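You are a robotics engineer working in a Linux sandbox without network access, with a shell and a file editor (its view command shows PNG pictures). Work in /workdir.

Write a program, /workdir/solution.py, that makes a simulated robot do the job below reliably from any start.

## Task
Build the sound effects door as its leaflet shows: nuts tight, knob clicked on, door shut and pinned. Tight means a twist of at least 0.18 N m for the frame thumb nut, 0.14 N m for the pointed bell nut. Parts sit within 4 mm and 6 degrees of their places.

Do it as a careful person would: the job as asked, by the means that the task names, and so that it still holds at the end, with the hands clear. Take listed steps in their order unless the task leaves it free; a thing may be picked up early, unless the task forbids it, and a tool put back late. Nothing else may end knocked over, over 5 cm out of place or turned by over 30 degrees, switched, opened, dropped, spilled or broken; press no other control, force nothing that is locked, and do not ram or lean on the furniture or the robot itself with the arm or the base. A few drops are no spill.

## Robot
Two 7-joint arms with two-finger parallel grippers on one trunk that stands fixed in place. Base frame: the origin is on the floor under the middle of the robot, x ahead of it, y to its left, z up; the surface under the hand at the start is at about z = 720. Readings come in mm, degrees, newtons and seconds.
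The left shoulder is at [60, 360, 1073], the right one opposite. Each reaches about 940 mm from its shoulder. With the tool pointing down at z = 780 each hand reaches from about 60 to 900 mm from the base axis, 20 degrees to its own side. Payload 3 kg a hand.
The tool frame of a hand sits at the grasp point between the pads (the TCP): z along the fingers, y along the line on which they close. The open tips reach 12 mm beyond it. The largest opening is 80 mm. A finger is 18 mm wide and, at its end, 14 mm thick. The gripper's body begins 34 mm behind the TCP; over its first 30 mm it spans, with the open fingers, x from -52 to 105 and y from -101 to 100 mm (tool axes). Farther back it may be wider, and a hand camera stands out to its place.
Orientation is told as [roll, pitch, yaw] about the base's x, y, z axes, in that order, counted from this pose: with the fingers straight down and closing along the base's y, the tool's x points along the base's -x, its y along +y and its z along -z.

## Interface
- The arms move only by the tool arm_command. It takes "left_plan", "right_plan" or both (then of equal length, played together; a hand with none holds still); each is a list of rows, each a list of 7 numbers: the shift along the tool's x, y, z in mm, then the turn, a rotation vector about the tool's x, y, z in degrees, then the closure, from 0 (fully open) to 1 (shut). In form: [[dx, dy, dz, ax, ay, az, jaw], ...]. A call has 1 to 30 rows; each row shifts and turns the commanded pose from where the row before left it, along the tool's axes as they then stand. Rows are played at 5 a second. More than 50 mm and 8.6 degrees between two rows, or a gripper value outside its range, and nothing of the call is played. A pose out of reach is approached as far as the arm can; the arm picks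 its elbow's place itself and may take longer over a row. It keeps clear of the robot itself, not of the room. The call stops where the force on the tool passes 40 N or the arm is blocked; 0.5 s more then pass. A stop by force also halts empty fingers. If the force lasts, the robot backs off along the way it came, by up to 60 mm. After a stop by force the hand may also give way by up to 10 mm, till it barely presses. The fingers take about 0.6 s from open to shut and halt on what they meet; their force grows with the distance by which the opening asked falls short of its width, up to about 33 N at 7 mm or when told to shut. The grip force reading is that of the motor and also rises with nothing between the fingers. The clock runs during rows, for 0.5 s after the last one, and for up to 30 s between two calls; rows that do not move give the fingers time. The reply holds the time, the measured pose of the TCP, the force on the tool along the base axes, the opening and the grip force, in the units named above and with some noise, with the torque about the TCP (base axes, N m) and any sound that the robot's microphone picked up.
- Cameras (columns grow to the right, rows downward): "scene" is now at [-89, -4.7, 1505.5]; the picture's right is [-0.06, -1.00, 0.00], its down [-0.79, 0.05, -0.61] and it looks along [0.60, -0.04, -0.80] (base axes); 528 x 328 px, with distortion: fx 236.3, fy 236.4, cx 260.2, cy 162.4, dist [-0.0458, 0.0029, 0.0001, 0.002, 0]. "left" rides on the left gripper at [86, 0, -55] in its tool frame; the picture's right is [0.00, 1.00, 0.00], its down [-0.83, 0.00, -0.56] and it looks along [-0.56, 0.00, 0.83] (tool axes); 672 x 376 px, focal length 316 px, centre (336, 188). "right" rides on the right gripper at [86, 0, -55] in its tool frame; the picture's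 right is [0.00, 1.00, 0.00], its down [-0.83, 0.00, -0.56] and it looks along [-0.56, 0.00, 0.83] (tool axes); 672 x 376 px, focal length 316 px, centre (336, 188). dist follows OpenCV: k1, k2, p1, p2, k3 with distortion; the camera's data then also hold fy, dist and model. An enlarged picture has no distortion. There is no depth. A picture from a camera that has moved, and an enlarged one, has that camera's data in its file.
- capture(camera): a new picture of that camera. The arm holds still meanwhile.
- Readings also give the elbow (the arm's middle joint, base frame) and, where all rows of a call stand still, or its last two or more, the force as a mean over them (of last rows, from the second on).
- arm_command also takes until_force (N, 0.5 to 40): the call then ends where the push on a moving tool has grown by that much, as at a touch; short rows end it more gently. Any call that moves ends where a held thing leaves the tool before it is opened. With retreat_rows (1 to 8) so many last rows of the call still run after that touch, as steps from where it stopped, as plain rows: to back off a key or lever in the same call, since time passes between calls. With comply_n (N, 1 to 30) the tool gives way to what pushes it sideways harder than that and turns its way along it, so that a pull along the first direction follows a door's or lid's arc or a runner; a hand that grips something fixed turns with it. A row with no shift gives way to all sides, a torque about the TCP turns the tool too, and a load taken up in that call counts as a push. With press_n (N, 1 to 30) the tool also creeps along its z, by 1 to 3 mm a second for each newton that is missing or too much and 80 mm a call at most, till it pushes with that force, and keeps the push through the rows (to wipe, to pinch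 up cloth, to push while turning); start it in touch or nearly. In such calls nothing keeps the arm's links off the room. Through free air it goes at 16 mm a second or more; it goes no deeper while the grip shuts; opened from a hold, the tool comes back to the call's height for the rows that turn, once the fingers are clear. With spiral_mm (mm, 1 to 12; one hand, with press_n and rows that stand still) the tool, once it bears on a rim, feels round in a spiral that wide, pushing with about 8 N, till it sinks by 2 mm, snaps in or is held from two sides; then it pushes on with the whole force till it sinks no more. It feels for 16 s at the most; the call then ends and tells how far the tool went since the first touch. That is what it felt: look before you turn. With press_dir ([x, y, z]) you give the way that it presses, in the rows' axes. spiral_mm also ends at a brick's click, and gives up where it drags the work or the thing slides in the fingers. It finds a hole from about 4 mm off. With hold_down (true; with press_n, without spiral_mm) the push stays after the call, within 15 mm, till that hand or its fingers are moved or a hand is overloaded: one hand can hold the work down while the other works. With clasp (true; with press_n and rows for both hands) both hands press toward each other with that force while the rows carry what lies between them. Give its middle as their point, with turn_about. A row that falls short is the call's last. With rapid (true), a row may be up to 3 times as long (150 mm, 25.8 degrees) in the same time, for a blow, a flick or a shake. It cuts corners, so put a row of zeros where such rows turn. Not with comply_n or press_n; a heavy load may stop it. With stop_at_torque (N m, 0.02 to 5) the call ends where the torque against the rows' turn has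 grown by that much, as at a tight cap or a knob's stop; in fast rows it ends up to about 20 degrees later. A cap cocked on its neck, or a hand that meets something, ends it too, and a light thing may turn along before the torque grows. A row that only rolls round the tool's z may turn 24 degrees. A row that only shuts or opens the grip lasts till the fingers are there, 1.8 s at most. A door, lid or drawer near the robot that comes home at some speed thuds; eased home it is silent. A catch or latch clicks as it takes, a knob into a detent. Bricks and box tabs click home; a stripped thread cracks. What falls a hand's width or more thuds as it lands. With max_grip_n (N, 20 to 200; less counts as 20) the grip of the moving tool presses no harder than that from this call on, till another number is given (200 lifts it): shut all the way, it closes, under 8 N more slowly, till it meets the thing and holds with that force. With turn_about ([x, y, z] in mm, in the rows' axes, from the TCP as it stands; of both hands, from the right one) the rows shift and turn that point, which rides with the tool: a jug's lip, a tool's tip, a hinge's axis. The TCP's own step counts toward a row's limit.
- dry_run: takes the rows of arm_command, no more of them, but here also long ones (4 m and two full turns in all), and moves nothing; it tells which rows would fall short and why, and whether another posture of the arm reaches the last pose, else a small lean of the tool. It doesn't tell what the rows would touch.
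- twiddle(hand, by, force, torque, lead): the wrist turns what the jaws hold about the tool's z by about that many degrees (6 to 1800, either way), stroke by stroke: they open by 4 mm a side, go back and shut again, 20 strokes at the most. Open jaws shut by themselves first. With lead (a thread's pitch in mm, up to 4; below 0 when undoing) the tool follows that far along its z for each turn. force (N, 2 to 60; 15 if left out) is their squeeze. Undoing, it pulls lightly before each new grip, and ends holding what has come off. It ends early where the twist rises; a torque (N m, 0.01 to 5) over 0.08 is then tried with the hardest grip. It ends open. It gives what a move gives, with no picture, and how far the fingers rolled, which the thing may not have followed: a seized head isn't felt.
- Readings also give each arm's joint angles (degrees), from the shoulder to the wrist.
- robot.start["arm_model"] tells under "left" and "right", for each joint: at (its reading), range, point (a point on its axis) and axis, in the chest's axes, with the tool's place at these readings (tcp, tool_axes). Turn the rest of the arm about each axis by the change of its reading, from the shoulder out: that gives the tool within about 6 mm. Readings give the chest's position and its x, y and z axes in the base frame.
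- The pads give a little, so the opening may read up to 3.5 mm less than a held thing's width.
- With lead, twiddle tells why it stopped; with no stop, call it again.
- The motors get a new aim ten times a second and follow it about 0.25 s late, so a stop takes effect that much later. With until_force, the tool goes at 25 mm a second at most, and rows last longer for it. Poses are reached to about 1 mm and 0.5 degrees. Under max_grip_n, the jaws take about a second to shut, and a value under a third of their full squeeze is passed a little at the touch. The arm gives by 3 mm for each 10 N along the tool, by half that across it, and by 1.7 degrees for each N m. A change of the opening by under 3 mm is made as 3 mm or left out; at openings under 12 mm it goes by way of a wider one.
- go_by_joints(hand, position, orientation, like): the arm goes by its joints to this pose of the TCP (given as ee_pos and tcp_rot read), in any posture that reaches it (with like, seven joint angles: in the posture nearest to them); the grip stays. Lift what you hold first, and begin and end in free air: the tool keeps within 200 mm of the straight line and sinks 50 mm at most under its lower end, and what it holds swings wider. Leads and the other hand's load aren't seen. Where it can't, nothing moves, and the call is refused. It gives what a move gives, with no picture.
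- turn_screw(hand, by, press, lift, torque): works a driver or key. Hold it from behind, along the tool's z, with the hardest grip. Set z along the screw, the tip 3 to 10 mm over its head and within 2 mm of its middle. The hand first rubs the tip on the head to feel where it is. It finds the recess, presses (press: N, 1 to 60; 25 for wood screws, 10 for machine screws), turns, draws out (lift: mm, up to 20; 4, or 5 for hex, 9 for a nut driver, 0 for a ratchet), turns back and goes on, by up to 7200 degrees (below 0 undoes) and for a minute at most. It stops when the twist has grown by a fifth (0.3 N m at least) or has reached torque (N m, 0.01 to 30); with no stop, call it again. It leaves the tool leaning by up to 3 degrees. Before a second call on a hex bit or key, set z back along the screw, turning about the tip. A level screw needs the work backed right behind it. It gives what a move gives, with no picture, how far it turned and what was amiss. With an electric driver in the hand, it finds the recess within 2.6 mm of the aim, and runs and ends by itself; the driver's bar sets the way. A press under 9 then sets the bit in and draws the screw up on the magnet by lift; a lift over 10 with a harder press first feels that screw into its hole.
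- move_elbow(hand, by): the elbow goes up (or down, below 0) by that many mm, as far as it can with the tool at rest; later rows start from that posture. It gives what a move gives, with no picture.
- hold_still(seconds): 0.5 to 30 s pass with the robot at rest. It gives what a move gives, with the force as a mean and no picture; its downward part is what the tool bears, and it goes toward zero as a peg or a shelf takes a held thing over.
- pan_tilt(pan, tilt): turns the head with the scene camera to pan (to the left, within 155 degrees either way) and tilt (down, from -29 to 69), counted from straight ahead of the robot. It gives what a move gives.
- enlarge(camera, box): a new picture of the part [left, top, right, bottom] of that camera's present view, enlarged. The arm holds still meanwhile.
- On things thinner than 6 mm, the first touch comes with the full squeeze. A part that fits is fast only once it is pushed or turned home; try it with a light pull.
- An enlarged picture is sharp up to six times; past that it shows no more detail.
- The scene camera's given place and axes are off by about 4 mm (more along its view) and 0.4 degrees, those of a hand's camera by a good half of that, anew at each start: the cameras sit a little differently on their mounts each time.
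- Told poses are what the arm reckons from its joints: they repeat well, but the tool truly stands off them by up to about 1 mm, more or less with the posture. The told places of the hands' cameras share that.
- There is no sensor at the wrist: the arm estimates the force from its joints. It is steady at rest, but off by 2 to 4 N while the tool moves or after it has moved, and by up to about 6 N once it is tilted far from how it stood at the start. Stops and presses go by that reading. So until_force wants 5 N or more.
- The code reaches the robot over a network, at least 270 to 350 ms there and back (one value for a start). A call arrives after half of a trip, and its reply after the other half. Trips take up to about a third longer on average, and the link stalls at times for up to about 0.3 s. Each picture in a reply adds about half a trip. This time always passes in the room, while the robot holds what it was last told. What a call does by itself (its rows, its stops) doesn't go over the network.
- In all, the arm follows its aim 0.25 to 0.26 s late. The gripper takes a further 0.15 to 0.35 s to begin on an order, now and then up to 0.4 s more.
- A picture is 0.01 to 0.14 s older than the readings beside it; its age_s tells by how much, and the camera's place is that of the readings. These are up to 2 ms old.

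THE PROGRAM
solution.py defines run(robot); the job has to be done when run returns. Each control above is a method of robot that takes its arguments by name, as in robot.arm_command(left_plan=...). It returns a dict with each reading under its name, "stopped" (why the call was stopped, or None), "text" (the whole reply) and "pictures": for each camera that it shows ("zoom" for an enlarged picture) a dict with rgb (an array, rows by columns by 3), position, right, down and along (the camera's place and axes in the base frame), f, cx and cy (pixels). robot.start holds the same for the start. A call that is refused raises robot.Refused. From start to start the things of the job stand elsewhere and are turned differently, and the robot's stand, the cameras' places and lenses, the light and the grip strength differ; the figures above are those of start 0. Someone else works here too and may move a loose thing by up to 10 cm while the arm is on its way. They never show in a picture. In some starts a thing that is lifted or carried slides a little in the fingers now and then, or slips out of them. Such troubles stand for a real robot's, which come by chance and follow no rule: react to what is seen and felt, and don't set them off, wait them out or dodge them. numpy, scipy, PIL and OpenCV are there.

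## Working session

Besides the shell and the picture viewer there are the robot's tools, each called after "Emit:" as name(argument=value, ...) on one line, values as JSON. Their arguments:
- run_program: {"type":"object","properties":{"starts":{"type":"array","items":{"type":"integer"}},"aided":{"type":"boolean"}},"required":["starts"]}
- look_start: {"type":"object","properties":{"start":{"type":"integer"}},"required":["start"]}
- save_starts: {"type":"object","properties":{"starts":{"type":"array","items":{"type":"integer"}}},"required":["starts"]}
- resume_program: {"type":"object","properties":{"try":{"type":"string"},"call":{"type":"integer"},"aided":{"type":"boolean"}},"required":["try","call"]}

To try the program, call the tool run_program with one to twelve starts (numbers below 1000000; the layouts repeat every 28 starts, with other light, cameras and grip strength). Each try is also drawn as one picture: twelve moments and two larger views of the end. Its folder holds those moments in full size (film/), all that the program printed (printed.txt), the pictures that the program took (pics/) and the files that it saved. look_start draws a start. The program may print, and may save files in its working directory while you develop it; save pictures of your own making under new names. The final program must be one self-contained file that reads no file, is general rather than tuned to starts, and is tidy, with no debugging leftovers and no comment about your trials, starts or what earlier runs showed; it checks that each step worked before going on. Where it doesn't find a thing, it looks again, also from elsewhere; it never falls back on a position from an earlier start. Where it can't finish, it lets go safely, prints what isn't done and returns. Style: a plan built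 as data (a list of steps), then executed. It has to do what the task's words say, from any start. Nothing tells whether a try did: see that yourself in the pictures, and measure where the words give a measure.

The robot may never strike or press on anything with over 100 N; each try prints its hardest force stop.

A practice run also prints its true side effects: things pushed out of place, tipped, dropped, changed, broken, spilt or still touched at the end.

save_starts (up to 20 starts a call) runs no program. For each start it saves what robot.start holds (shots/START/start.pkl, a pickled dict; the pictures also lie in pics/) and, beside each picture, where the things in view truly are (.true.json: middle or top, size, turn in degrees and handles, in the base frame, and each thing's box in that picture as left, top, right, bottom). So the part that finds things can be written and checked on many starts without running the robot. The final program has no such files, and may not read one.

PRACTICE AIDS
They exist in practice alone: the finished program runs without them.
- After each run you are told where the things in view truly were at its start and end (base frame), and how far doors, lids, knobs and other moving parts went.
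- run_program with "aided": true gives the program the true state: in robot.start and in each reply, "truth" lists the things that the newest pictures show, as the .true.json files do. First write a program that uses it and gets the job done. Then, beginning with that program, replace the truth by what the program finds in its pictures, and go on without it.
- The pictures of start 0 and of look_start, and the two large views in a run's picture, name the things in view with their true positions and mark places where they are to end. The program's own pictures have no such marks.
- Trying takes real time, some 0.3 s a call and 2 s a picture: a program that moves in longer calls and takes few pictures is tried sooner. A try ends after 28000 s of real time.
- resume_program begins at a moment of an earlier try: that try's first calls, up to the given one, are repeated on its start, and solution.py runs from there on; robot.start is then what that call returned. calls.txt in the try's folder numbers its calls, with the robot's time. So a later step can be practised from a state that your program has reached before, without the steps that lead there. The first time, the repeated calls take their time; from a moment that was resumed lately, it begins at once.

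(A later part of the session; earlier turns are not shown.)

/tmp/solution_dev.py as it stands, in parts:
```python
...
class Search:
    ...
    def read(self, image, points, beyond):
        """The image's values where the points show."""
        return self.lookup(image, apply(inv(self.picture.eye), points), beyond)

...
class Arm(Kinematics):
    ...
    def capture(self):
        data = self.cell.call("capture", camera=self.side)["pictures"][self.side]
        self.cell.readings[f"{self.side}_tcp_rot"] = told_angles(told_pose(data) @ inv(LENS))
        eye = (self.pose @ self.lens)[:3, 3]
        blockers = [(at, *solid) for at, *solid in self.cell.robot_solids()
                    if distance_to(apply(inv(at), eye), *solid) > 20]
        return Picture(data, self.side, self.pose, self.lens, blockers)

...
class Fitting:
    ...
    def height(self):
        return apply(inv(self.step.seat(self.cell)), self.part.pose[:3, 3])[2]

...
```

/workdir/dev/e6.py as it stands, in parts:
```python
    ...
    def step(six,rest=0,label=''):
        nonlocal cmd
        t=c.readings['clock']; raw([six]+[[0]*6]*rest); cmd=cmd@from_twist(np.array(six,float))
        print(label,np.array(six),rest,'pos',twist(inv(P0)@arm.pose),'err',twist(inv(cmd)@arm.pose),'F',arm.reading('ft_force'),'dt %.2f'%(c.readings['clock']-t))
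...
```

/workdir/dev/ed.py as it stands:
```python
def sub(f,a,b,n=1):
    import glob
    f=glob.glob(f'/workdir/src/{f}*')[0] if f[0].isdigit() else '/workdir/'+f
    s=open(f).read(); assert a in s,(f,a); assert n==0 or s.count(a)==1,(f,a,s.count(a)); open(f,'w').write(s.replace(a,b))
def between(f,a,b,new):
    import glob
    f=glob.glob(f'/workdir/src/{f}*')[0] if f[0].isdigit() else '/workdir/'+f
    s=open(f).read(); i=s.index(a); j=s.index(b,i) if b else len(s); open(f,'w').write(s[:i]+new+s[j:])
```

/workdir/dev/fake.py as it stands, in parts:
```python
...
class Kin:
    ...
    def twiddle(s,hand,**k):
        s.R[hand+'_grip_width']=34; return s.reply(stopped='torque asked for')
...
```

Emit:
resume_program(try="036_start163", call=533, aided=true)

```text
start 163: the program crashed; ended at 1718 s after 1 calls; force stops 0; side effects: none; picture: runs/037_start163/film.png
truly, at the start (base frame, mm): door plinth middle [634.0, 101.0, 740.0], turned -128.0 degrees; hinge post middle [784.0, 169.0, 741.0], turned -137.0 degrees; latch post middle [383.0, -42.0, 745.0], turned -118.0 degrees; small door middle [580.0, -137.0, 806.0], turned -143.0 degrees; lintel middle [487.0, -14.0, 746.0], turned -44.0 degrees; bell dome middle [892.0, 169.0, 729.0], turned 52.0 degrees; locking pin middle [670.0, -84.0, 727.0], turned -133.0 degrees; china door knob middle [606.0, 236.0, 733.0], turned -128.0 degrees; frame thumb nut middle [496.0, 173.0, 727.0], turned -136.0 degrees; frame thumb nut middle [445.0, 153.0, 727.0], turned -148.0 degrees; pointed bell nut middle [742.0, 28.0, 731.0], turned -104.0 degrees; slotted door rest middle [588.0, -144.0, 732.0], turned -143.0 degrees; door leaflet middle [830.0, -173.0, 853.0], turned -143.0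 degrees; pin block middle [788.0, 46.0, 735.0], turned -135.0 degrees
truly, at the end (base frame, mm): door plinth middle [634.0, 100.0, 740.0], turned -128.0 degrees; hinge post middle [685.0, 149.0, 842.0], turned -128.0 degrees; latch post middle [598.0, 46.0, 842.0], turned -128.0 degrees; small door middle [630.0, 101.0, 842.0], turned -129.0 degrees; lintel middle [648.0, 90.0, 951.0], turned 52.0 degrees; bell dome middle [648.0, 90.0, 957.0], turned 143.0 degrees; china door knob middle [604.0, 86.0, 821.0], turned -174.0 degrees; frame thumb nut middle [604.0, 36.0, 950.0], turned -64.0 degrees; frame thumb nut middle [690.0, 145.0, 950.0], turned -115.0 degrees; pointed bell nut middle [648.0, 90.0, 979.0], turned -1.0 degrees; pin block middle [788.0, 46.0, 735.0], turned -135.0 degrees; slotted door rest middle [588.0, -144.0, 732.0], turned -143.0 degrees; door leaflet middle [830.0, -173.0, 853.0], turned -143.0 degrees; yellow jumper plug middle [962.0, 254.0, 727.0], turned -135.0 degrees
Traceback (most recent call last):
  File "solution.py", line 15, in run
    yaw('begin')
    ~~~^^^^^^^^^
  File "solution.py", line 5, in yaw
    print(tag,[(t['name'][:9],t['yaw'],t['centre'][2]) for t in r['truth'] if 'bell' in t['name']],'tool',r['left_tcp_rot'],r['left_ee_pos'],'T',r['left_ft_torque'])
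                                                                                                          ~^^^^^^^^^^^^^^^^
KeyError: 'left_tcp_rot'
```

```bash
cd /workdir; cat solution.py; ls runs | tail -5; wc -l src/*
```

```text
import numpy as np
def run(robot):
    def yaw(tag):
        r=robot.capture(camera='left')
        print(tag,[(t['name'][:9],t['yaw'],t['centre'][2]) for t in r['truth'] if 'bell' in t['name']],'tool',r['left_tcp_rot'],r['left_ee_pos'],'T',r['left_ft_torque'])
    def cmd(rows,**k): return robot.arm_command(left_plan=rows,**k)
    def stroke(deg,step):
        o=1-33/80
        r0=cmd([[0,0,0,0,0,0,o]]*3); r=cmd([[0,0,0,0,0,0,1]]*4); out=[f"open {r0['left_ft_torque'][2]} shut w{r['left_grip_width']} F{r['left_grip_force']} {r['left_ft_torque'][2]}:"]
        for i in range(int(deg/step)):
            r=cmd([[0,0,0,0,0,step,1]]); out.append(f"{r['left_ft_torque'][2]:.2f}")
        r=cmd([[0,0,0,0,0,0,o]]*3); out.append(f"open {r['left_ft_torque'][2]}")
        cmd([[0,0,0,0,0,-deg/5,o]]*5)
        print(*out)
    yaw('begin')
    for by in (400,90,90,90):
        r=robot.twiddle(hand='left',by=by,lead=1.0,torque=0.196); print('twiddle',by,r['stopped'],r.get('fingers rolled'),r.get('strokes')); yaw('  ')
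    for k in range(4):
        stroke(40,4); yaw('  ')
    for f in (30,60):
        r=robot.twiddle(hand='left',by=180,lead=1.0,torque=0.196,force=f); print('twiddle force',f,r['stopped'],r.get('fingers rolled'),r.get('strokes')); yaw('  ')
036_start160
036_start161
036_start162
036_start163
037_start163
    15 src/00_head.py
    79 src/10_geometry.py
   151 src/20_shapes.py
   204 src/30_parts.py
    78 src/40_picture.py
   128 src/45_fit.py
   245 src/47_find.py
   197 src/50_kinematics.py
   132 src/55_grips.py
   264 src/60_arm.py
   170 src/70_cell.py
   355 src/75_choice.py
   291 src/77_survey.py
   292 src/80_skills.py
   130 src/85_actions.py
    71 src/90_plan.py
    93 src/95_run.py
  2895 total
```

```bash
cd /workdir; cat src/80_skills*
```

```text
# ---------------------------------------------------------------- handling parts


def look_at(cell, arm, part, least=0.5):
    """Measures a part with a hand's camera, and tells whether it is where it was thought to be."""
    picture = arm.capture()
    closer = cell.enlarge(picture, part.middle(), 80) if part.kind in ROUND else []
    return not cell.measure([picture] + closer, [part], least=least)


def close_on(arm, part, grip, spin=np.eye(4)):
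    tool = part.pose @ spin @ grip.tool
    stopped = any(arm.line(goal, 4, until_force=7)["stopped"] for goal in (tool @ shift(0, 0, -25), tool))
    if not stopped:
        arm.set_opening(0)
    if stopped or not grip.width - 5 < arm.opening < grip.width + 2:
        grip.cost += 1
        let_go(arm, grip)
        raise Trouble(f"the {arm.side} hand has not got the {part.name}")
    arm.load, arm.grip, arm.in_hand = part, grip, inv(grip.tool)


def let_go(arm, grip):
    arm.load = None
    arm.set_opening(grip.opening)
    arm.glide(arm.pose @ shift(0, 0, -STAND_OFF), 10)


def check_hold(cell, arm):
    if not look_at(cell, arm, arm.load):
        raise Trouble(f"the {arm.load.name} is not seen in the {arm.side} hand")


def check_place(cell, arm, part):
    if not look_at(cell, arm, part, 0.4 if part.faint else 0.72):
        part.lose()
        raise Trouble(f"the {part.name} is not where it was")


def pick_up(cell, part, stand):
    arm = stand.arm
    arm.other.park()
    arm.set_opening(stand.grip.opening)
    arm.travel(stand.postures[0])
    part.spin(stand.symmetry)
    check_place(cell, arm, part)
    close_on(arm, part, stand.grip)
    arm.glide(shift(0, 0, LIFT) @ arm.pose, 8)
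    check_hold(cell, arm)


def hand_over(cell, part, giver, taker, postures):
    giving, taking, spin = postures
    taker.arm.park()
    giver.arm.travel(giving[1])
    check_hold(cell, giver.arm)
    taker.arm.set_opening(taker.grip.opening)
    taker.arm.travel(taking[0])
    if not look_at(cell, taker.arm, part):
        taker.grip.cost += 1
        raise Trouble(f"the {taker.arm.side} hand does not see the {part.name}")
    close_on(taker.arm, part, taker.grip, spin)
    let_go(giver.arm, giver.grip)
    part.spin(spin)
    giver.arm.park()
    check_hold(cell, taker.arm)


def fetch(cell, part, way):
    """Brings a part into the last hand of a way, and returns that stand."""
    if not cell.holder(part):
        pick_up(cell, part, way.stands[0])
    for giver, taker, postures in zip(way.stands, way.stands[1:], way.meetings):
        hand_over(cell, part, giver, taker, postures)
    return way.stands[-1]


def set_down(cell, part, stand, spot, rest):
    """Lowers a held part till it meets the table, and lets it go."""
    arm, pose = stand.arm, spot @ rest @ stand.symmetry
    arm.other.park()
    arm.travel(stand.postures[2])
    height = 8 if look_at(cell, arm, part) else 30
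    arm.glide(shift(0, 0, height) @ pose @ inv(arm.in_hand))
    if not arm.line(shift(0, 0, -height) @ pose @ inv(arm.in_hand), 1.5, until_force=5)["stopped"]:
        raise Trouble(f"the {part.name} meets no table")
    part.pose, part.rest = pose, rest @ stand.symmetry
    let_go(arm, stand.grip)
    check_place(cell, arm, part)


def move_to_better_spot(cell, step, cost_as_it_lies=np.inf):
    """Tells whether a better spot for the step's part was found."""
    part, found = cell[step.part], way_to_better_spot(cell, step, cost_as_it_lies)
    if found:
        way, spot, rest = found
        set_down(cell, part, fetch(cell, part, way), spot, rest)
    return bool(found)


def sweep_clear(cell, part):
    """Pushes a part that no hand can grip towards open ground; it has to be found anew afterwards."""
    found = best_sweep(cell, part)
    if not found:
        part.lose()
        raise Trouble(f"no hand reaches the {part.name}")
    arm, postures = found
    above, behind, pushed, away = arm.tool(postures)
    arm.other.park()
    arm.set_opening(0)
    arm.travel(postures[0])
    if not arm.line(behind, 4, until_force=7)["stopped"]:
        arm.line(pushed, 4, until_force=8)
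    moved = (arm.pose[:3, 3] - behind[:3, 3]) * (1, 1, 0)
    arm.glide(shift(away[:3, 3] - pushed[:3, 3]) @ arm.pose, 8)
    part.pose = shift(moved) @ part.pose
    arm.park()
    part.lose()


def put_away(cell, arm):
    """Sets a hand's load down on a free spot: lying if the hand can lay it, or else as it hangs."""
    part = arm.load
    for rest in RESTS[part.kind] + [resting(part.kind, part.pose[2, :3])]:
        spots = free_spots(cell, part, rest)
        for spot in [*spots[:12], *CHANCE.permutation(spots[12:])[:40]]:
            for stand in picks(cell, part, spot @ rest, [arm.grip]):
                if stand.arm is arm:
                    return set_down(cell, part, stand, spot, rest)
    raise Trouble(f"no free spot is found for the {part.name}")


# ---------------------------------------------------------------- fitting parts

THREAD_PITCH, TURNS_AT_A_GO = 1.0, 1.5


class Fitting:
    """The work on one step, once a hand holds its part."""

    def __init__(self, cell, step, stand):
        self.cell, self.step, self.stand, self.planned_seat = cell, step, stand, step.seat(cell)
        self.arm, self.part = stand.arm, cell[step.part]

    def tool(self, height, aside=(0, 0, 0), spin=0):
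        """The tool's pose with the part so high over its seat."""
        over = shift(np.add(aside, height * Z)) @ turn(Z, spin)
        return self.step.seat(self.cell) @ over @ self.stand.symmetry @ inv(self.arm.in_hand)

    def height(self):
        return apply(inv(self.step.seat(self.cell)), self.part.pose[:3, 3])[2]

    def pictures(self, arm, closely=True):
        picture = arm.capture()
        marks = apply(self.part.pose, self.step.marks) if closely else ()
        return [picture] + [closer for mark in marks for closer in self.cell.enlarge(picture, mark, 75)]

    def measure(self, pictures):
        """Measures the part and all that is built."""
        things = [self.part] + [thing for thing in self.cell.built() if thing is not self.part]
        unseen = self.cell.measure(pictures, things, needed=[self.part, self.cell[self.step.host], self.cell["plinth"]])
        if unseen:
            raise Trouble(f"the {unseen[0].name} is not where it should be")

    def hover(self, posts):
        """Brings the part to just over its place and measures it there."""
        watcher = self.arm.other
        watcher.park()
        self.arm.travel(self.stand.postures[0])
        watcher.travel(posts[-1])
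        small = self.part.kind in ROUND
        self.measure(self.pictures(self.arm, small) + self.pictures(watcher, small))
        self.arm.glide(self.step.standing_off(self.cell) @ self.tool(self.step.depth + HOVER))
        self.arm.glide(self.tool(self.step.depth + HOVER), 8)
        pictures = self.pictures(self.arm)
        for posture in posts[::-1]:
            watcher.travel(posture)
            pictures += self.pictures(watcher)
        self.measure(pictures)

    def enter(self, down_to, force):
        self.arm.glide(self.tool(self.step.depth + 3), 3)
        return self.arm.line(self.tool(down_to), 2, until_force=force)

    def bears(self):
        """Whether a part that is pressed past its seat has come to bear on it."""
        return -1.5 < self.height() < 2.5

    def release(self):
        self.part.fitted_by = self.step
        let_go(self.arm, self.stand.grip)

    def lower(self):
        """Lets a part down into its place, and wiggles it if it binds on the way."""
        self.enter(-2.5, 12)
        if 2.5 < self.height() < self.step.depth - 2:
            heights = np.arange(self.height(), -2.5, -1.0)
            self.arm.play([self.tool(height, spin=0.7 * np.sin(k * np.pi / 3)) for k, height in enumerate(heights)],
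                          until_force=24)
        if not self.bears():
            raise Trouble(f"the {self.part.name} does not go in")
        self.release()
        self.part.pose = self.step.seat(self.cell) @ self.stand.symmetry

    def hang(self):
        self.enter(-2.5, 12)
        if not self.bears():
            raise Trouble("the door does not go onto its pintles")
        self.arm.line(door_seat(self.cell, self.cell.ajar - NEARLY_SHUT) @ inv(self.arm.in_hand), 2)
        self.release()

    def click(self):
        """Squeezes the knob home between its hand and the other hand's fingertips behind the door."""
        worker, backer, seat, postures = self.arm, self.arm.other, self.step.seat(self.cell), self.stand.backing
        push, moved = -seat[:3, 2], seat @ inv(self.planned_seat)
        backer.set_opening(0)
        backer.travel(postures[0])
        backer.glide(shift(-8.5 * push) @ moved @ backer.tool(postures[1]), 5)
        self.enter(2, 8)
        if self.height() > 5:
            raise Trouble("the knob does not go onto its spindle")
        aims, before = {arm: arm.pose[:3, 3] for arm in (worker, backer)}, worker.reading("ft_force")
        moves, heard = {worker: 1.2 * push, backer: -1.0 * push}, None
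        while not heard and (before - worker.reading("ft_force")) @ push < 34 and self.height() > -10:
            heard = self.cell.nudge(moves).get("heard")
            aims = {arm: aims[arm] + moves[arm] for arm in aims}
        self.cell.nudge({arm: ((arm.pose[:3, 3] - aims[arm]) @ push + 3 * (arm is backer)) * push for arm in aims}, 3)
        backer.glide(backer.tool(postures[0]))
        if not heard:
            raise Trouble("the knob does not click")
        self.part.fast = True
        self.release()

    def bolt(self):
        """Sets the pin into the hasp, leads the hasp over the latch and lets the pin drop through both."""
        self.enter(PIN_SHANK - 6.5, 8)
        if self.height() > PIN_SHANK - 4.5:
            raise Trouble("the pin does not go into the hasp")
        self.cell.move(self.cell["door"], door_seat(self.cell, 0))
        latch = apply(self.cell["latch post"].pose, LATCH_EYE)
        aside = apply(inv(self.step.seat(self.cell)), latch) * (1, 1, 0)
        self.arm.line(self.tool(PIN_SHANK - 7.5, aside), 1.5, until_force=8)
        self.arm.line(self.tool(self.step.drop, aside), 2, until_force=8)
        if self.height() > self.step.drop + 2:
            raise Trouble("the pin does not go into the latch")
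        self.release()
        self.part.pose = self.step.seat(self.cell) @ self.stand.symmetry

    def screw(self):
        """Sets a nut on its stud and turns it tight."""
        self.enter(2, 6)
        if self.height() > self.step.depth - 2.5:
            raise Trouble(f"the {self.part.name} does not go onto its stud")
        if self.height() < 3.5:
            self.part.in_doubt = True
            raise Trouble(f"the {self.part.name} meets no thread, so it may be upside down")
        self.part.fitted_by, self.arm.load = self.step, None
        self.tighten()

    def tighten(self):
        """Turns a nut that stands on its stud till its twist is well over what is asked.

        The hand is set anew on the stud's axis after each few strokes, since it wanders while it turns.
        """
        arm, grip, height, stopped = self.arm, self.stand.grip, self.height(), None
        arm.set_opening(grip.opening)
        arm.other.park()
        for margin in 8 * [1.4] + 2 * [1.2]:
            self.part.pose = self.step.seat(self.cell) @ shift(0, 0, height) @ self.stand.symmetry
            tool = shift(Z) @ self.part.pose @ grip.tool
            arm.glide(frame((align(arm.pose[:3, 2], tool[:3, 2]) @ arm.pose)[:3, :3], tool[:3, 3]), 4)
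            stopped = self.cell.call("twiddle", hand=arm.side, by=360 * TURNS_AT_A_GO, lead=THREAD_PITCH,
                                     torque=margin * self.step.torque)["stopped"]
            arm.jaw, height = 1 - arm.opening / 80, max(height - TURNS_AT_A_GO * THREAD_PITCH, 0)
            if stopped:
                break
        self.part.fast = "torque asked for" in (stopped or "")
        self.release()
        if not self.part.fast:
            raise Trouble(f"the {self.part.name} does not get tight")
        self.part.pose = self.step.seat(self.cell) @ self.stand.symmetry

    def carry_out(self, posts):
        self.hover(posts)
        try:
            self.step.drive(self)
        except Trouble:
            if self.arm.load:
                self.arm.line(self.tool(self.step.depth + HOVER), 3)
            raise
```

```bash
cd /workdir; python3 - <<'E'
s=open('solution.py').read()
s=s.replace(""",'tool',r['left_tcp_rot'],r['left_ee_pos'],'T',r['left_ft_torque'])""",")")
open('solution.py','w').write(s)
E
sed -n 1,8p solution.py; sed -n 525,540p runs/036_start163/calls.txt 2>/dev/null | cut -c1-200; ls runs/036_start163
```

```text
import numpy as np
def run(robot):
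    def yaw(tag):
        r=robot.capture(camera='left')
        print(tag,[(t['name'][:9],t['yaw'],t['centre'][2]) for t in r['truth'] if 'bell' in t['name']])
    def cmd(rows,**k): return robot.arm_command(left_plan=rows,**k)
    def stroke(deg,step):
        o=1-33/80
525 1598.2 s arm_command
526 1604.4 s arm_command
527 1605.4 s arm_command
528 1636.0 s twiddle
529 1637.1 s arm_command
530 1676.0 s twiddle
531 1677.1 s arm_command
532 1716.1 s twiddle
533 1717.2 s arm_command
534 1756.8 s twiddle
535 1757.8 s arm_command
536 1802.8 s twiddle
537 1803.9 s arm_command
538 1849.4 s twiddle
539 1850.4 s arm_command
540 1896.5 s twiddle
calls.txt
dev.pkl
film
film.png
log.txt
pics
printed.txt
solution.py
```

Emit:
resume_program(try="036_start163", call=533, aided=true)

```text
start 163: the program ran to its end; ended at 1902 s after 73 calls; force stops 0; side effects: none; picture: runs/038_start163/film.png
truly, at the start (base frame, mm): door plinth middle [634.0, 101.0, 740.0], turned -128.0 degrees; hinge post middle [784.0, 169.0, 741.0], turned -137.0 degrees; latch post middle [383.0, -42.0, 745.0], turned -118.0 degrees; small door middle [580.0, -137.0, 806.0], turned -143.0 degrees; lintel middle [487.0, -14.0, 746.0], turned -44.0 degrees; bell dome middle [892.0, 169.0, 729.0], turned 52.0 degrees; locking pin middle [670.0, -84.0, 727.0], turned -133.0 degrees; china door knob middle [606.0, 236.0, 733.0], turned -128.0 degrees; frame thumb nut middle [496.0, 173.0, 727.0], turned -136.0 degrees; frame thumb nut middle [445.0, 153.0, 727.0], turned -148.0 degrees; pointed bell nut middle [742.0, 28.0, 731.0], turned -104.0 degrees; slotted door rest middle [588.0, -144.0, 732.0], turned -143.0 degrees; door leaflet middle [830.0, -173.0, 853.0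], turned -143.0 degrees; pin block middle [788.0, 46.0, 735.0], turned -135.0 degrees
truly, at the end (base frame, mm): door plinth middle [635.0, 100.0, 740.0], turned -129.0 degrees; hinge post middle [685.0, 149.0, 842.0], turned -129.0 degrees; latch post middle [598.0, 46.0, 841.0], turned -129.0 degrees; small door middle [630.0, 101.0, 842.0], turned -129.0 degrees; lintel middle [648.0, 90.0, 951.0], turned 52.0 degrees; bell dome middle [648.0, 89.0, 957.0], turned 142.0 degrees; locking pin middle [584.0, 57.0, 859.0], turned 50.0 degrees; china door knob middle [604.0, 86.0, 821.0], turned -98.0 degrees; frame thumb nut middle [604.0, 35.0, 950.0], turned -64.0 degrees; frame thumb nut middle [690.0, 144.0, 950.0], turned -115.0 degrees; pointed bell nut middle [648.0, 90.0, 978.0], turned 177.0 degrees; pin block middle [788.0, 46.0, 735.0], turned -135.0 degrees; slotted door rest middle [588.0, -144.0, 732.0], turned -143.0 degrees; door leaflet middle [830.0, -173.0, 853.0], turned -143.0 degrees; yellow jumper plug middle [962.0, 254.0, 727.0], turned -135.0 degrees
begin [('bell dome', 143.0, 957.0), ('pointed b', -1.0, 979.0)]
twiddle 400 None 400.0 4
   [('bell dome', 143.0, 957.0), ('pointed b', -41.0, 978.0)]
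twiddle 90 None 90.0 2
   [('bell dome', 143.0, 957.0), ('pointed b', -131.0, 978.0)]
twiddle 90 None 90.0 2
   [('bell dome', 143.0, 957.0), ('pointed b', -178.0, 978.0)]
twiddle 90 None 90.0 2
   [('bell dome', 143.0, 957.0), ('pointed b', -180.0, 978.0)]
open -0.06 shut w21.1 F26.5 -0.07: 0.08 0.01 0.01 0.01 0.06 0.22 0.27 0.15 0.13 0.09 open 0.03
   [('bell dome', 143.0, 957.0), ('pointed b', 179.0, 978.0)]
open 0.0 shut w21.1 F27.2 0.02: 0.19 0.11 0.09 0.07 0.02 0.07 0.11 0.18 0.20 0.11 open -0.04
   [('bell dome', 143.0, 957.0), ('pointed b', 178.0, 978.0)]
open -0.02 shut w21.1 F27.3 0.0: 0.18 0.04 0.03 0.07 0.09 0.06 0.19 0.07 0.18 0.23 open 0.06
   [('bell dome', 142.0, 957.0), ('pointed b', 177.0, 978.0)]
open -0.09 shut w21.1 F27.0 -0.1: 0.07 -0.05 0.02 0.01 0.10 -0.06 0.01 0.10 0.16 0.17 open -0.03
   [('bell dome', 142.0, 957.0), ('pointed b', 177.0, 978.0)]
twiddle force 30 the twist at the wrist rose to the torque asked for 1.0 2
   [('bell dome', 142.0, 957.0), ('pointed b', 177.0, 978.0)]
twiddle force 60 the twist at the wrist rose to the torque asked for 2.0 2
   [('bell dome', 142.0, 957.0), ('pointed b', 177.0, 978.0)]
```

```bash
cd /workdir; cat > solution.py <<'E'
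import numpy as np
def run(robot):
    def yaw(tag):
        r=robot.capture(camera='scene')
        print(tag,[(t['name'][:9],t['yaw'],t['centre'][2]) for t in r['truth'] if 'bell' in t['name'] or 'plinth' in t['name']])
    yaw('begin')
    for by in (400,90):
        r=robot.twiddle(hand='left',by=by,lead=1.0,torque=0.196,force=60); print('twiddle',by,r['stopped'],r.get('fingers rolled'),r.get('strokes')); yaw('  ')
    for t in (0.05,0.05,0.1,0.1,0.14,0.14,0.17,0.17,0.196,0.196,0.196,0.25,0.25):
        r=robot.twiddle(hand='left',by=90,lead=1.0,torque=t,force=60); print('twiddle torque',t,r['stopped'],r.get('fingers rolled'),r.get('strokes'),r.get('heard')); yaw('  ')
    print(r['text'])
E
```

```text
(no output)
```

Emit:
resume_program(try="036_start163", call=533, aided=true)

```text
start 163: the program ran to its end; ended at 1965 s after 31 calls; force stops 0; side effects: none; picture: runs/039_start163/film.png
truly, at the start (base frame, mm): door plinth middle [634.0, 101.0, 740.0], turned -128.0 degrees; hinge post middle [784.0, 169.0, 741.0], turned -137.0 degrees; latch post middle [383.0, -42.0, 745.0], turned -118.0 degrees; small door middle [580.0, -137.0, 806.0], turned -143.0 degrees; lintel middle [487.0, -14.0, 746.0], turned -44.0 degrees; bell dome middle [892.0, 169.0, 729.0], turned 52.0 degrees; locking pin middle [670.0, -84.0, 727.0], turned -133.0 degrees; china door knob middle [606.0, 236.0, 733.0], turned -128.0 degrees; frame thumb nut middle [496.0, 173.0, 727.0], turned -136.0 degrees; frame thumb nut middle [445.0, 153.0, 727.0], turned -148.0 degrees; pointed bell nut middle [742.0, 28.0, 731.0], turned -104.0 degrees; slotted door rest middle [588.0, -144.0, 732.0], turned -143.0 degrees; door leaflet middle [830.0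, -173.0, 853.0], turned -143.0 degrees; pin block middle [788.0, 46.0, 735.0], turned -135.0 degrees
truly, at the end (base frame, mm): door plinth middle [634.0, 100.0, 740.0], turned -128.0 degrees; hinge post middle [685.0, 149.0, 842.0], turned -128.0 degrees; latch post middle [598.0, 46.0, 841.0], turned -128.0 degrees; small door middle [630.0, 101.0, 842.0], turned -129.0 degrees; lintel middle [647.0, 90.0, 951.0], turned 52.0 degrees; bell dome middle [648.0, 90.0, 957.0], turned 143.0 degrees; china door knob middle [604.0, 86.0, 821.0], turned -117.0 degrees; frame thumb nut middle [604.0, 36.0, 950.0], turned -64.0 degrees; frame thumb nut middle [690.0, 145.0, 950.0], turned -115.0 degrees; pointed bell nut middle [647.0, 90.0, 978.0], turned 176.0 degrees; pin block middle [788.0, 46.0, 735.0], turned -135.0 degrees; slotted door rest middle [588.0, -144.0, 732.0], turned -143.0 degrees; door leaflet middle [830.0, -173.0, 853.0], turned -143.0 degrees; yellow jumper plug middle [962.0, 254.0, 727.0], turned -135.0 degrees
71.0, 978.0)]
twiddle torque 0.1 the twist at the wrist rose to the torque asked for 2.0 2 None
   [('door plin', -128.0, 740.0), ('bell dome', 143.0, 957.0), ('pointed b', -174.0, 978.0)]
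twiddle torque 0.14 the twist at the wrist rose to the torque asked for 2.0 2 None
   [('door plin', -128.0, 740.0), ('bell dome', 143.0, 957.0), ('pointed b', -179.0, 978.0)]
twiddle torque 0.14 the twist at the wrist rose to the torque asked for 2.0 2 None
   [('door plin', -128.0, 740.0), ('bell dome', 143.0, 957.0), ('pointed b', 178.0, 978.0)]
twiddle torque 0.17 the twist at the wrist rose to the torque asked for 2.0 2 None
   [('door plin', -128.0, 740.0), ('bell dome', 143.0, 957.0), ('pointed b', 177.0, 978.0)]
twiddle torque 0.17 the twist at the wrist rose to the torque asked for 1.0 2 None
   [('door plin', -128.0, 740.0), ('bell dome', 143.0, 957.0), ('pointed b', 177.0, 978.0)]
twiddle torque 0.196 the twist at the wrist rose to the torque asked for 46.0 2 None
   [('door plin', -128.0, 740.0), ('bell dome', 143.0, 957.0), ('pointed b', 177.0, 978.0)]
twiddle torque 0.196 the twist at the wrist rose to the torque asked for 1.0 2 None
   [('door plin', -128.0, 740.0), ('bell dome', 143.0, 957.0), ('pointed b', 177.0, 978.0)]
twiddle torque 0.196 the twist at the wrist rose to the torque asked for 45.0 2 None
   [('door plin', -128.0, 740.0), ('bell dome', 143.0, 957.0), ('pointed b', 177.0, 978.0)]
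twiddle torque 0.25 None 90.0 3 None
   [('door plin', -128.0, 740.0), ('bell dome', 143.0, 957.0), ('pointed b', 176.0, 978.0)]
twiddle torque 0.25 None 90.0 2 None
   [('door plin', -128.0, 740.0), ('bell dome', 143.0, 957.0), ('pointed b', 176.0, 978.0)]
clock: 1964.7
left_ee_pos: [647.5, 89.8, 983.7]
left_tcp_rot: [0.1, -0.3, 114.0]
left_ft_force: [0.2, -0.4, -0.9]
left_mean force: [0.35, -0.49, -0.96]
left_ft_torque: [-0.05, -0.02, -0.07]
left_grip_width: 33.2
left_grip_force: 0.0
left_joint angles: [-13.6, 29.1, 44.4, 100.9, -23.4, 59.9, -206.8]
left_elbow: [273.1, 352.1, 1320.1]
right_ee_pos: [330.1, -519.9, 1099.7]
right_tcp_rot: [0.1, 0.0, -0.2]
right_ft_force: [-0.4, 0.2, 0.0]
right_mean force: [-0.26, 0.2, 0.0]
right_ft_torque: [-0.03, -0.08, 0.01]
right_grip_width: 22.7
right_grip_force: 0.0
right_joint angles: [-20.6, -45.2, -8.6, 153.9, -6.3, 71.1, -24.5]
right_elbow: [-99.8, -313.0, 1353.9]
chest position: [0.1, -0.1, 1072.9]
chest axes: [[1.0, 0.0, 0.0], [0.0, 1.0, 0.0], [0.0, 0.0, 1.0]]
head pan, tilt: [-3.3, 48.1]
fingers rolled: 90.0
strokes: 2
```

```bash
cd /workdir; cat runs/039_start163/printed.txt | head -32 | cut -c1-160
```

```text
begin [('door plin', -128.0, 740.0), ('bell dome', 143.0, 957.0), ('pointed b', -1.0, 979.0)]
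twiddle 400 None 400.0 4
   [('door plin', -128.0, 740.0), ('bell dome', 143.0, 957.0), ('pointed b', -42.0, 978.0)]
twiddle 90 None 90.0 2
   [('door plin', -128.0, 740.0), ('bell dome', 143.0, 957.0), ('pointed b', -132.0, 978.0)]
twiddle torque 0.05 the twist at the wrist rose to the torque asked for 31.0 2 None
   [('door plin', -128.0, 740.0), ('bell dome', 143.0, 957.0), ('pointed b', -168.0, 978.0)]
twiddle torque 0.05 the twist at the wrist rose to the torque asked for 0.0 2 None
   [('door plin', -128.0, 740.0), ('bell dome', 143.0, 957.0), ('pointed b', -169.0, 978.0)]
twiddle torque 0.1 the twist at the wrist rose to the torque asked for 2.0 2 None
   [('door plin', -128.0, 740.0), ('bell dome', 143.0, 957.0), ('pointed b', -171.0, 978.0)]
twiddle torque 0.1 the twist at the wrist rose to the torque asked for 2.0 2 None
   [('door plin', -128.0, 740.0), ('bell dome', 143.0, 957.0), ('pointed b', -174.0, 978.0)]
twiddle torque 0.14 the twist at the wrist rose to the torque asked for 2.0 2 None
   [('door plin', -128.0, 740.0), ('bell dome', 143.0, 957.0), ('pointed b', -179.0, 978.0)]
twiddle torque 0.14 the twist at the wrist rose to the torque asked for 2.0 2 None
   [('door plin', -128.0, 740.0), ('bell dome', 143.0, 957.0), ('pointed b', 178.0, 978.0)]
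twiddle torque 0.17 the twist at the wrist rose to the torque asked for 2.0 2 None
   [('door plin', -128.0, 740.0), ('bell dome', 143.0, 957.0), ('pointed b', 177.0, 978.0)]
twiddle torque 0.17 the twist at the wrist rose to the torque asked for 1.0 2 None
   [('door plin', -128.0, 740.0), ('bell dome', 143.0, 957.0), ('pointed b', 177.0, 978.0)]
twiddle torque 0.196 the twist at the wrist rose to the torque asked for 46.0 2 None
   [('door plin', -128.0, 740.0), ('bell dome', 143.0, 957.0), ('pointed b', 177.0, 978.0)]
twiddle torque 0.196 the twist at the wrist rose to the torque asked for 1.0 2 None
   [('door plin', -128.0, 740.0), ('bell dome', 143.0, 957.0), ('pointed b', 177.0, 978.0)]
twiddle torque 0.196 the twist at the wrist rose to the torque asked for 45.0 2 None
   [('door plin', -128.0, 740.0), ('bell dome', 143.0, 957.0), ('pointed b', 177.0, 978.0)]
twiddle torque 0.25 None 90.0 3 None
   [('door plin', -128.0, 740.0), ('bell dome', 143.0, 957.0), ('pointed b', 176.0, 978.0)]
twiddle torque 0.25 None 90.0 2 None
   [('door plin', -128.0, 740.0), ('bell dome', 143.0, 957.0), ('pointed b', 176.0, 978.0)]
clock: 1964.7
```

```bash
cd /workdir; python3 - <<'E'
exec(open('/workdir/dev/ed.py').read())
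sub('80',"THREAD_PITCH, TURNS_AT_A_GO = 1.0, 1.5\n","""THREAD_PITCH, TURNS_AT_A_GO = 1.0, 1.5
# Each go at a nut: the fingers' squeeze (N), and the twist to stop at as a multiple of the one asked for.
GOES = 3 * [(15, 1.4)] + 5 * [(60, 1.4)] + 2 * [(60, 1.2)]
""")
sub('80','''        """Turns a nut that stands on its stud till its twist is well over what is asked.
''','''        """Turns a nut that stands on its stud till its twist has twice been well over what is asked.
''')
sub('80',"        arm, grip, height, stopped = self.arm, self.stand.grip, self.height(), None\n","        arm, grip, height, times_tight = self.arm, self.stand.grip, self.height(), 0\n")
sub('80',"        for margin in 8 * [1.4] + 2 * [1.2]:\n","        for squeeze, margin in GOES:\n")
sub('80','''                                     torque=margin * self.step.torque)["stopped"]
''','''                                     force=squeeze, torque=margin * self.step.torque)["stopped"] or ""
''')
sub('80','''            if stopped:
                break
        self.part.fast = "torque asked for" in (stopped or "")
''','''            times_tight += "torque asked for" in stopped
            if times_tight == 2 or stopped and "torque asked for" not in stopped:
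                break
        self.part.fast = times_tight > 0
''')
E
sed -n '/def tighten/,/def carry_out/p' src/80_skills*; cat src/85_actions* src/90_plan* src/95_run*; grep -h "twiddle" runs/03[56]_*/log.txt | sed 's/.*stopped/stopped/' | cut -c1-80 | sort | uniq -c | sort -rn | head
```

```text
    def tighten(self):
        """Turns a nut that stands on its stud till its twist has twice been well over what is asked.

        The hand is set anew on the stud's axis after each few strokes, since it wanders while it turns.
        """
        arm, grip, height, times_tight = self.arm, self.stand.grip, self.height(), 0
        arm.set_opening(grip.opening)
        arm.other.park()
        for squeeze, margin in GOES:
            self.part.pose = self.step.seat(self.cell) @ shift(0, 0, height) @ self.stand.symmetry
            tool = shift(Z) @ self.part.pose @ grip.tool
            arm.glide(frame((align(arm.pose[:3, 2], tool[:3, 2]) @ arm.pose)[:3, :3], tool[:3, 3]), 4)
            stopped = self.cell.call("twiddle", hand=arm.side, by=360 * TURNS_AT_A_GO, lead=THREAD_PITCH,
                                     force=squeeze, torque=margin * self.step.torque)["stopped"] or ""
            arm.jaw, height = 1 - arm.opening / 80, max(height - TURNS_AT_A_GO * THREAD_PITCH, 0)
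            times_tight += "torque asked for" in stopped
            if times_tight == 2 or stopped and "torque asked for" not in stopped:
                break
        self.part.fast = times_tight > 0
        self.release()
        if not self.part.fast:
            raise Trouble(f"the {self.part.name} does not get tight")
        self.part.pose = self.step.seat(self.cell) @ self.stand.symmetry

    def carry_out(self, posts):


# ---------------------------------------------------------------- the actions of the plan


def bring_within_reach(cell, step):
    """Moves a part to a better spot now, if it can, where it could not be fitted well from where it lies."""
    part = cell[step.part]
    with foreseeing(cell, step):
        cost = np.inf if cell.holder(part) else way_to_fit(cell, step).cost
    part.handy = cost < GOOD_ENOUGH or move_to_better_spot(cell, step, cost)
    if cell.holder(part):
        put_away(cell, cell.holder(part))


def look_over(cell, part):
    """Pictures of a part from wherever a hand sees it well."""
    picture = hand_view(cell, part.middle(), 280, 50)
    if picture is None:
        raise Trouble(f"no hand can see the {part.name}")
    return [picture] + cell.enlarge(picture, part.middle(), 140)


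def seen_on_frame(cell, part, pictures, least=0.5):
    things = [part] + [thing for thing in cell.built() if thing is not part]
    return not cell.measure(pictures, things, needed=[part], least=least)


def inspect(cell, step, pictures):
    """Checks that a part sits in its place."""
    part = cell[step.part]
    if not seen_on_frame(cell, part, pictures):
        part.lose()
        raise Trouble(f"the {part.name} is not seen in its place")
    error = inv(step.seat(cell)) @ part.pose
    if np.linalg.norm(apply(error, step.pivot) - step.pivot) > 3.5 or angle_between(error[:3, 2], Z) > 5:
        part.fast = False
        if not step.torque:
            part.rest_as_it_is()
        raise Trouble(f"the {part.name} is not home")


def found_in_place(cell, step):
    """Whether a part that was lost close to its place is there after all, or on the way in."""
    part, seat = cell[step.part], step.seat(cell)
    if np.linalg.norm(apply(seat, part.centre) - part.last_seen) > 100 or step.backed and not part.fast:
        return False
    with supposing(cell):
        part.pose = seat
        pictures = look_over(cell, part)
    for height in np.arange(0, step.depth, 5):
        part.pose, part.fitted_by = seat @ shift(0, 0, height), step
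        if seen_on_frame(cell, part, pictures, CONFIRMED):
            return True
    part.pose, part.fitted_by = None, None
    return False


def tighten_again(cell, step):
    stand = min(placings(cell, step), key=lambda stand: stand.cost, default=None)
    if not stand:
        raise Trouble(f"no hand reaches the {step.part}")
    fitting = Fitting(cell, step, stand)
    stand.arm.travel(stand.postures[0])
    if not seen_on_frame(cell, fitting.part, fitting.pictures(stand.arm)):
        fitting.part.lose()
        raise Trouble(f"the {step.part} is not seen on its stud")
    fitting.tighten()


def make_room(cell, part):
    """Moves a neighbour away that keeps the hands from a part, and tells whether that was done."""
    for step in PLAN[len(cell.done):]:
        other = cell[step.part]
        if other is not part and other in cell.loose() and near_to(part.points(), other.points(), 70).any():
            with supposing(cell):
                other.pose = None
                freed = picks(cell, part, part.pose)
            if freed and persist(cell, move_to_better_spot, step):
                return True
    return False


def fit_part(cell, step):
    part = cell[step.part]
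    if part.fitted_by:
        if step.torque and not part.fast:
            tighten_again(cell, step)
        return inspect(cell, step, look_over(cell, part))
    way, posts = watched_way(cell, step)
    if not way and move_to_better_spot(cell, step):
        way, posts = watched_way(cell, step)
    if not way:
        if not cell.holder(part) and not make_room(cell, part):
            sweep_clear(cell, part)
        raise Trouble(f"no way was found to fit the {part.name}")
    fitting = Fitting(cell, step, way.stands[-1])
    fetch(cell, part, way)
    fitting.carry_out(posts)
    inspect(cell, step, fitting.pictures(fitting.arm) + fitting.pictures(fitting.arm.other, not step.torque))
    fitting.arm.other.park()


def door_ajar(cell):
    return -azimuth((inv(cell["hinge post"].pose) @ cell["door"].pose)[:2, 0])


def shut_door(cell, step):
    """Takes an open door by its top and swings it to."""
    door = cell["door"]
    if door_ajar(cell) < NEARLY_SHUT + 2:
        return
    stand = min(swings(cell, door_ajar(cell)), key=lambda stand: stand.cost, default=None)
    if not stand:
        raise Trouble("no hand can shut the door")
    arm = stand.arm
    arm.other.park()
    arm.set_opening(stand.grip.opening)
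    arm.travel(stand.postures[0])
    if cell.measure([arm.capture()], cell.built(), needed=[door]):
        raise Trouble("the door is not where it was")
    close_on(arm, door, stand.grip)
    start, ajar = arm.pose, door_ajar(cell)
    try:
        arm.expect_free(arm.play([door_seat(cell, angle) @ inv(door_seat(cell, ajar)) @ start
                                  for angle in np.linspace(ajar, 0.5, int(ajar / 2) + 2)[1:]]))
    finally:
        let_go(arm, stand.grip)
    if cell.measure([arm.capture()], cell.built(), needed=[door]) or door_ajar(cell) > NEARLY_SHUT + 2:
        raise Trouble("the door is not shut")


# ---------------------------------------------------------------- the plan


@dataclass(eq=False)
class Step:
    """One step of the leaflet. A part that is fitted goes in along its own -z."""
    title: str
    part: str
    host: str                       # what it is fitted to
    seat: object                    # its pose at the end of the step, as a function of the cell
    depth: float = 0                # how far it goes in from the first contact
    marks: tuple = ((0, 0, 0),)     # its points that make that contact
    drive: object = Fitting.lower   # how it is taken home
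    action: object = fit_part
    tilt: float = 120               # how far the tool may lean from the part's axis
    lead_in: tuple = (0, 0, 35)     # from where, in its host's axes, it comes to hover over its seat
    backed: float = 0               # how far behind its seat the other hand takes the push
    torque: float = 0               # the twist (N m) from which it is tight
    drop: float = 0                 # how far short of its seat it may be let go
    pivot: tuple = (0, 0, 0)        # round which point it has play once it is in
    play: tuple = (0.5, 0.5, 1.5, 1, 1, 0.01)

    def standing_off(self, cell):
        """The shift from where the part hovers to where it is led in from."""
        return shift(cell[self.host].pose[:3, :3] @ self.lead_in)


def on(host, pose):
    return lambda cell: cell[host].pose @ pose


def door_seat(cell, ajar=NEARLY_SHUT):
    return cell["hinge post"].pose @ shift(PINTLE) @ turn(Z, -ajar) @ shift(-KNUCKLE)


def lintel_seat(cell):
    left, right = (apply(cell[post].pose, POST_HEIGHT * Z) for post in ("hinge post", "latch post"))
    return shift((left + right) / 2) @ turn(Z, azimuth(right - left))


def post_step(post, x):
    return Step(f"stand the {post} in its socket", post, "plinth", on("plinth", shift(x, SOCKET_Y, 0)),
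                TENON_LENGTH, ((0, 0, -TENON_LENGTH),), play=(0.3, 0.3, 1.5, 0.7, 0.7, 1))


def nut_step(nut, post):
    return Step(f"tighten a thumb nut on the {post}", nut, post, on(post, shift(0, 0, POST_HEIGHT + LINTEL_HEIGHT)),
                STUD_TOP - POST_HEIGHT - LINTEL_HEIGHT, drive=Fitting.screw, tilt=NUT_LEAN, torque=0.18)


HINGED = {"pivot": KNUCKLE, "play": (0.4, 0.4, 1.5, 0.4, 0.4, 4)}
PLAN = [
    post_step("hinge post", -SOCKET_X),
    post_step("latch post", SOCKET_X),
    Step("hang the door", "door", "hinge post", lambda cell: door_seat(cell, cell.ajar),
         20.2, (KNUCKLE, KNUCKLE + HINGE_SPACING * Z), Fitting.hang, lead_in=(0, -50, 0), **HINGED),
    Step("click the knob on", "knob", "door", on("door", SPINDLE), 9.3, drive=Fitting.click, tilt=60,
         lead_in=(0, -35, 0), backed=DOOR_BACK),
    Step("shut the door", "door", "hinge post", door_seat, drive=None, action=shut_door, **HINGED),
    Step("pin the door", "pin", "door", on("door", shift(HASP_EYE - PIN_SHANK * Z)), PIN_SHANK, drive=Fitting.bolt,
         tilt=90, lead_in=(0, 0, 20), drop=9, pivot=(0, 0, PIN_SHANK), play=(0.5, 0.5, 1.5, 3, 3, 0.01)),
    Step("lay the lintel on the posts", "lintel", "plinth", lintel_seat, STUD_TOP - POST_HEIGHT,
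         ((-SOCKET_X, 0, 0), (SOCKET_X, 0, 0)), tilt=20, play=(1, 1, 1.5, 0.5, 0.5, 0.5)),
    nut_step("first nut", "hinge post"),
    nut_step("second nut", "latch post"),
    Step("put the dome on", "dome", "lintel", on("lintel", shift(0, 0, DOME_SEAT)), BELL_STUD_TOP - DOME_SEAT, tilt=45),
    Step("tighten the bell nut", "bell nut", "lintel", on("lintel", shift(0, 0, DOME_SEAT + DOME_HEIGHT)),
         BELL_STUD_TOP - DOME_SEAT - DOME_HEIGHT, drive=Fitting.screw, tilt=NUT_LEAN, torque=0.14),
]


# ---------------------------------------------------------------- carrying out the plan

TRIES = 8


def feel_hands(cell):
    """Notes what has slipped out of a hand."""
    for arm in cell.arms:
        if arm.load:
            arm.play([arm.pose] * 5)
            if arm.opening < 1.5:
                arm.load.lose()
                arm.load = None


def look_round(cell, part):
    """Finds the parts anew that a fallen one has knocked aside."""
    for other in cell.loose():
        if other is not part and not other.firm and near_to(part.points(), other.points(), 25).any():
            if cell.measure(look_over(cell, other), [other], least=CONFIRMED):
                other.lose()
                locate(cell, other, other.last_seen, fallen=True)


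def recover(cell, step, afresh):
    """Takes the hands away after trouble, and finds the frame, the step's part and what has moved."""
    feel_hands(cell)
    part = cell[step.part]
    for arm in cell.arms:
        if arm.load and (afresh or arm.load is not part or part.in_doubt or not look_at(cell, arm, part)):
            put_away(cell, arm)
    if part.in_doubt:
        part.lose()
    look_again(cell)
    for thing in cell.loose():
        thing.handy = False
    if part.pose is None and not found_in_place(cell, step):
        locate(cell, part, part.last_seen, fallen=True)
        part.faint = np.linalg.norm(part.middle() - part.last_seen) < 8
        look_round(cell, part)


def persist(cell, action, step):
    for attempt in range(TRIES):
        try:
            if attempt or cell[step.part].pose is None:
                recover(cell, step, afresh=attempt % 3 == 0)
            return action(cell, step)
        except Trouble as trouble:
            print(f"Trouble with the step '{step.title}': {trouble}.")
    raise Trouble(f"the step '{step.title}' is given up")


def prepare(cell):
    for _ in range(3):
        try:
            find_kit(cell)
            return choose_ajar(cell)
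        except Trouble as trouble:
            print(f"Trouble with finding the kit: {trouble}.")
    raise Trouble("the kit is not found")


def stand_down(cell):
    """Sets down what is still held and takes the hands away."""
    for _ in range(TRIES):
        try:
            feel_hands(cell)
            for arm in cell.arms:
                if arm.load:
                    put_away(cell, arm)
            return cell.park()
        except Trouble as trouble:
            print(f"Trouble with clearing the hands: {trouble}.")


def run(robot):
    cell = Cell(robot)
    try:
        prepare(cell)
        for step in PLAN:
            for coming in 2 * PLAN[len(cell.done):]:
                if coming.drive and not cell[coming.part].handy:
                    persist(cell, bring_within_reach, coming)
            persist(cell, step.action, step)
            cell.done.append(step)
    except Trouble as trouble:
        print(f"Stopping: {trouble}.")
    stand_down(cell)
    left = [step.title for step in PLAN[len(cell.done):]]
    print(f"Not done: {'; '.join(left)}." if left else "The door is built, shut and pinned.")
    162 stopped= fingers rolled: 540.0 strokes: 5
    132 stopped= fingers rolled: 540.0 strokes: 4
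     12 stopped=the twist at the wrist rose to the torque asked for fingers rolled: 2.0 
     11 stopped=the twist at the wrist rose to the torque asked for fingers rolled: 11.0
      5 stopped=the twist at the wrist rose to the torque asked for fingers rolled: 12.0
      4 stopped=the twist at the wrist rose to the torque asked for fingers rolled: 164.
      4 stopped= fingers rolled: 540.0 strokes: 6
      3 stopped=the twist at the wrist rose to the torque asked for fingers rolled: 507.
      3 stopped=the twist at the wrist rose to the torque asked for fingers rolled: 502.
      3 stopped=the twist at the wrist rose to the torque asked for fingers rolled: 22.0
```

```bash
cd /workdir; python3 - <<'E'
exec(open('/workdir/dev/ed.py').read())
sub('80','''            times_tight += "torque asked for" in stopped
            if times_tight == 2 or stopped and "torque asked for" not in stopped:
''','''            tight = "torque asked for" in stopped
            times_tight += tight
            if times_tight == 2 or stopped and not tight:
''')
E
cat build.sh; ./build.sh; wc -l solution.py; awk 'length>120{print FILENAME": "FNR": "length}' solution.py; python3 - <<'E'
import ast,re,collections
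s=open('/workdir/solution.py').read()
t=ast.parse(s)
names=collections.Counter(re.findall(r'[A-Za-z_]\w*',s))
defs=set()
for n in ast.walk(t):
    if isinstance(n,(ast.FunctionDef,ast.ClassDef)): defs.add(n.name)
    if isinstance(n,ast.Name) and isinstance(n.ctx,ast.Store): defs.add(n.id)
    if isinstance(n,ast.Attribute) and isinstance(n.ctx,ast.Store): defs.add(n.attr)
    if isinstance(n,(ast.Import,ast.ImportFrom)):
        for a in n.names: defs.add((a.asname or a.name).split('.')[0])
print([d for d in defs if names[d]==1])
# unused locals / args per function
for f in ast.walk(t):
    if isinstance(f,ast.FunctionDef):
        st={n.id for n in ast.walk(f) if isinstance(n,ast.Name) and isinstance(n.ctx,ast.Store)}|{a.arg for a in f.args.args}
        ld={n.id for n in ast.walk(f) if isinstance(n,ast.Name) and isinstance(n.ctx,ast.Load)}
        u=[x for x in st-ld if x not in('_','self')]
        if u: print(f.name,u)
E
cp -r src src_bak_k
```

```text
#!/bin/bash
cd /workdir; cat src/*.py > solution.py
if [ "$1" == "dev" ]; then shift; cat dev/harness.py "$@" >> solution.py; fi
python3 -m py_compile solution.py; python3 -m pyflakes solution.py 2>/dev/null | grep -v "redefinition\|imported but" | head
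2899 solution.py
['__getitem__']
sweep_clear ['above']
shut_door ['step']
```

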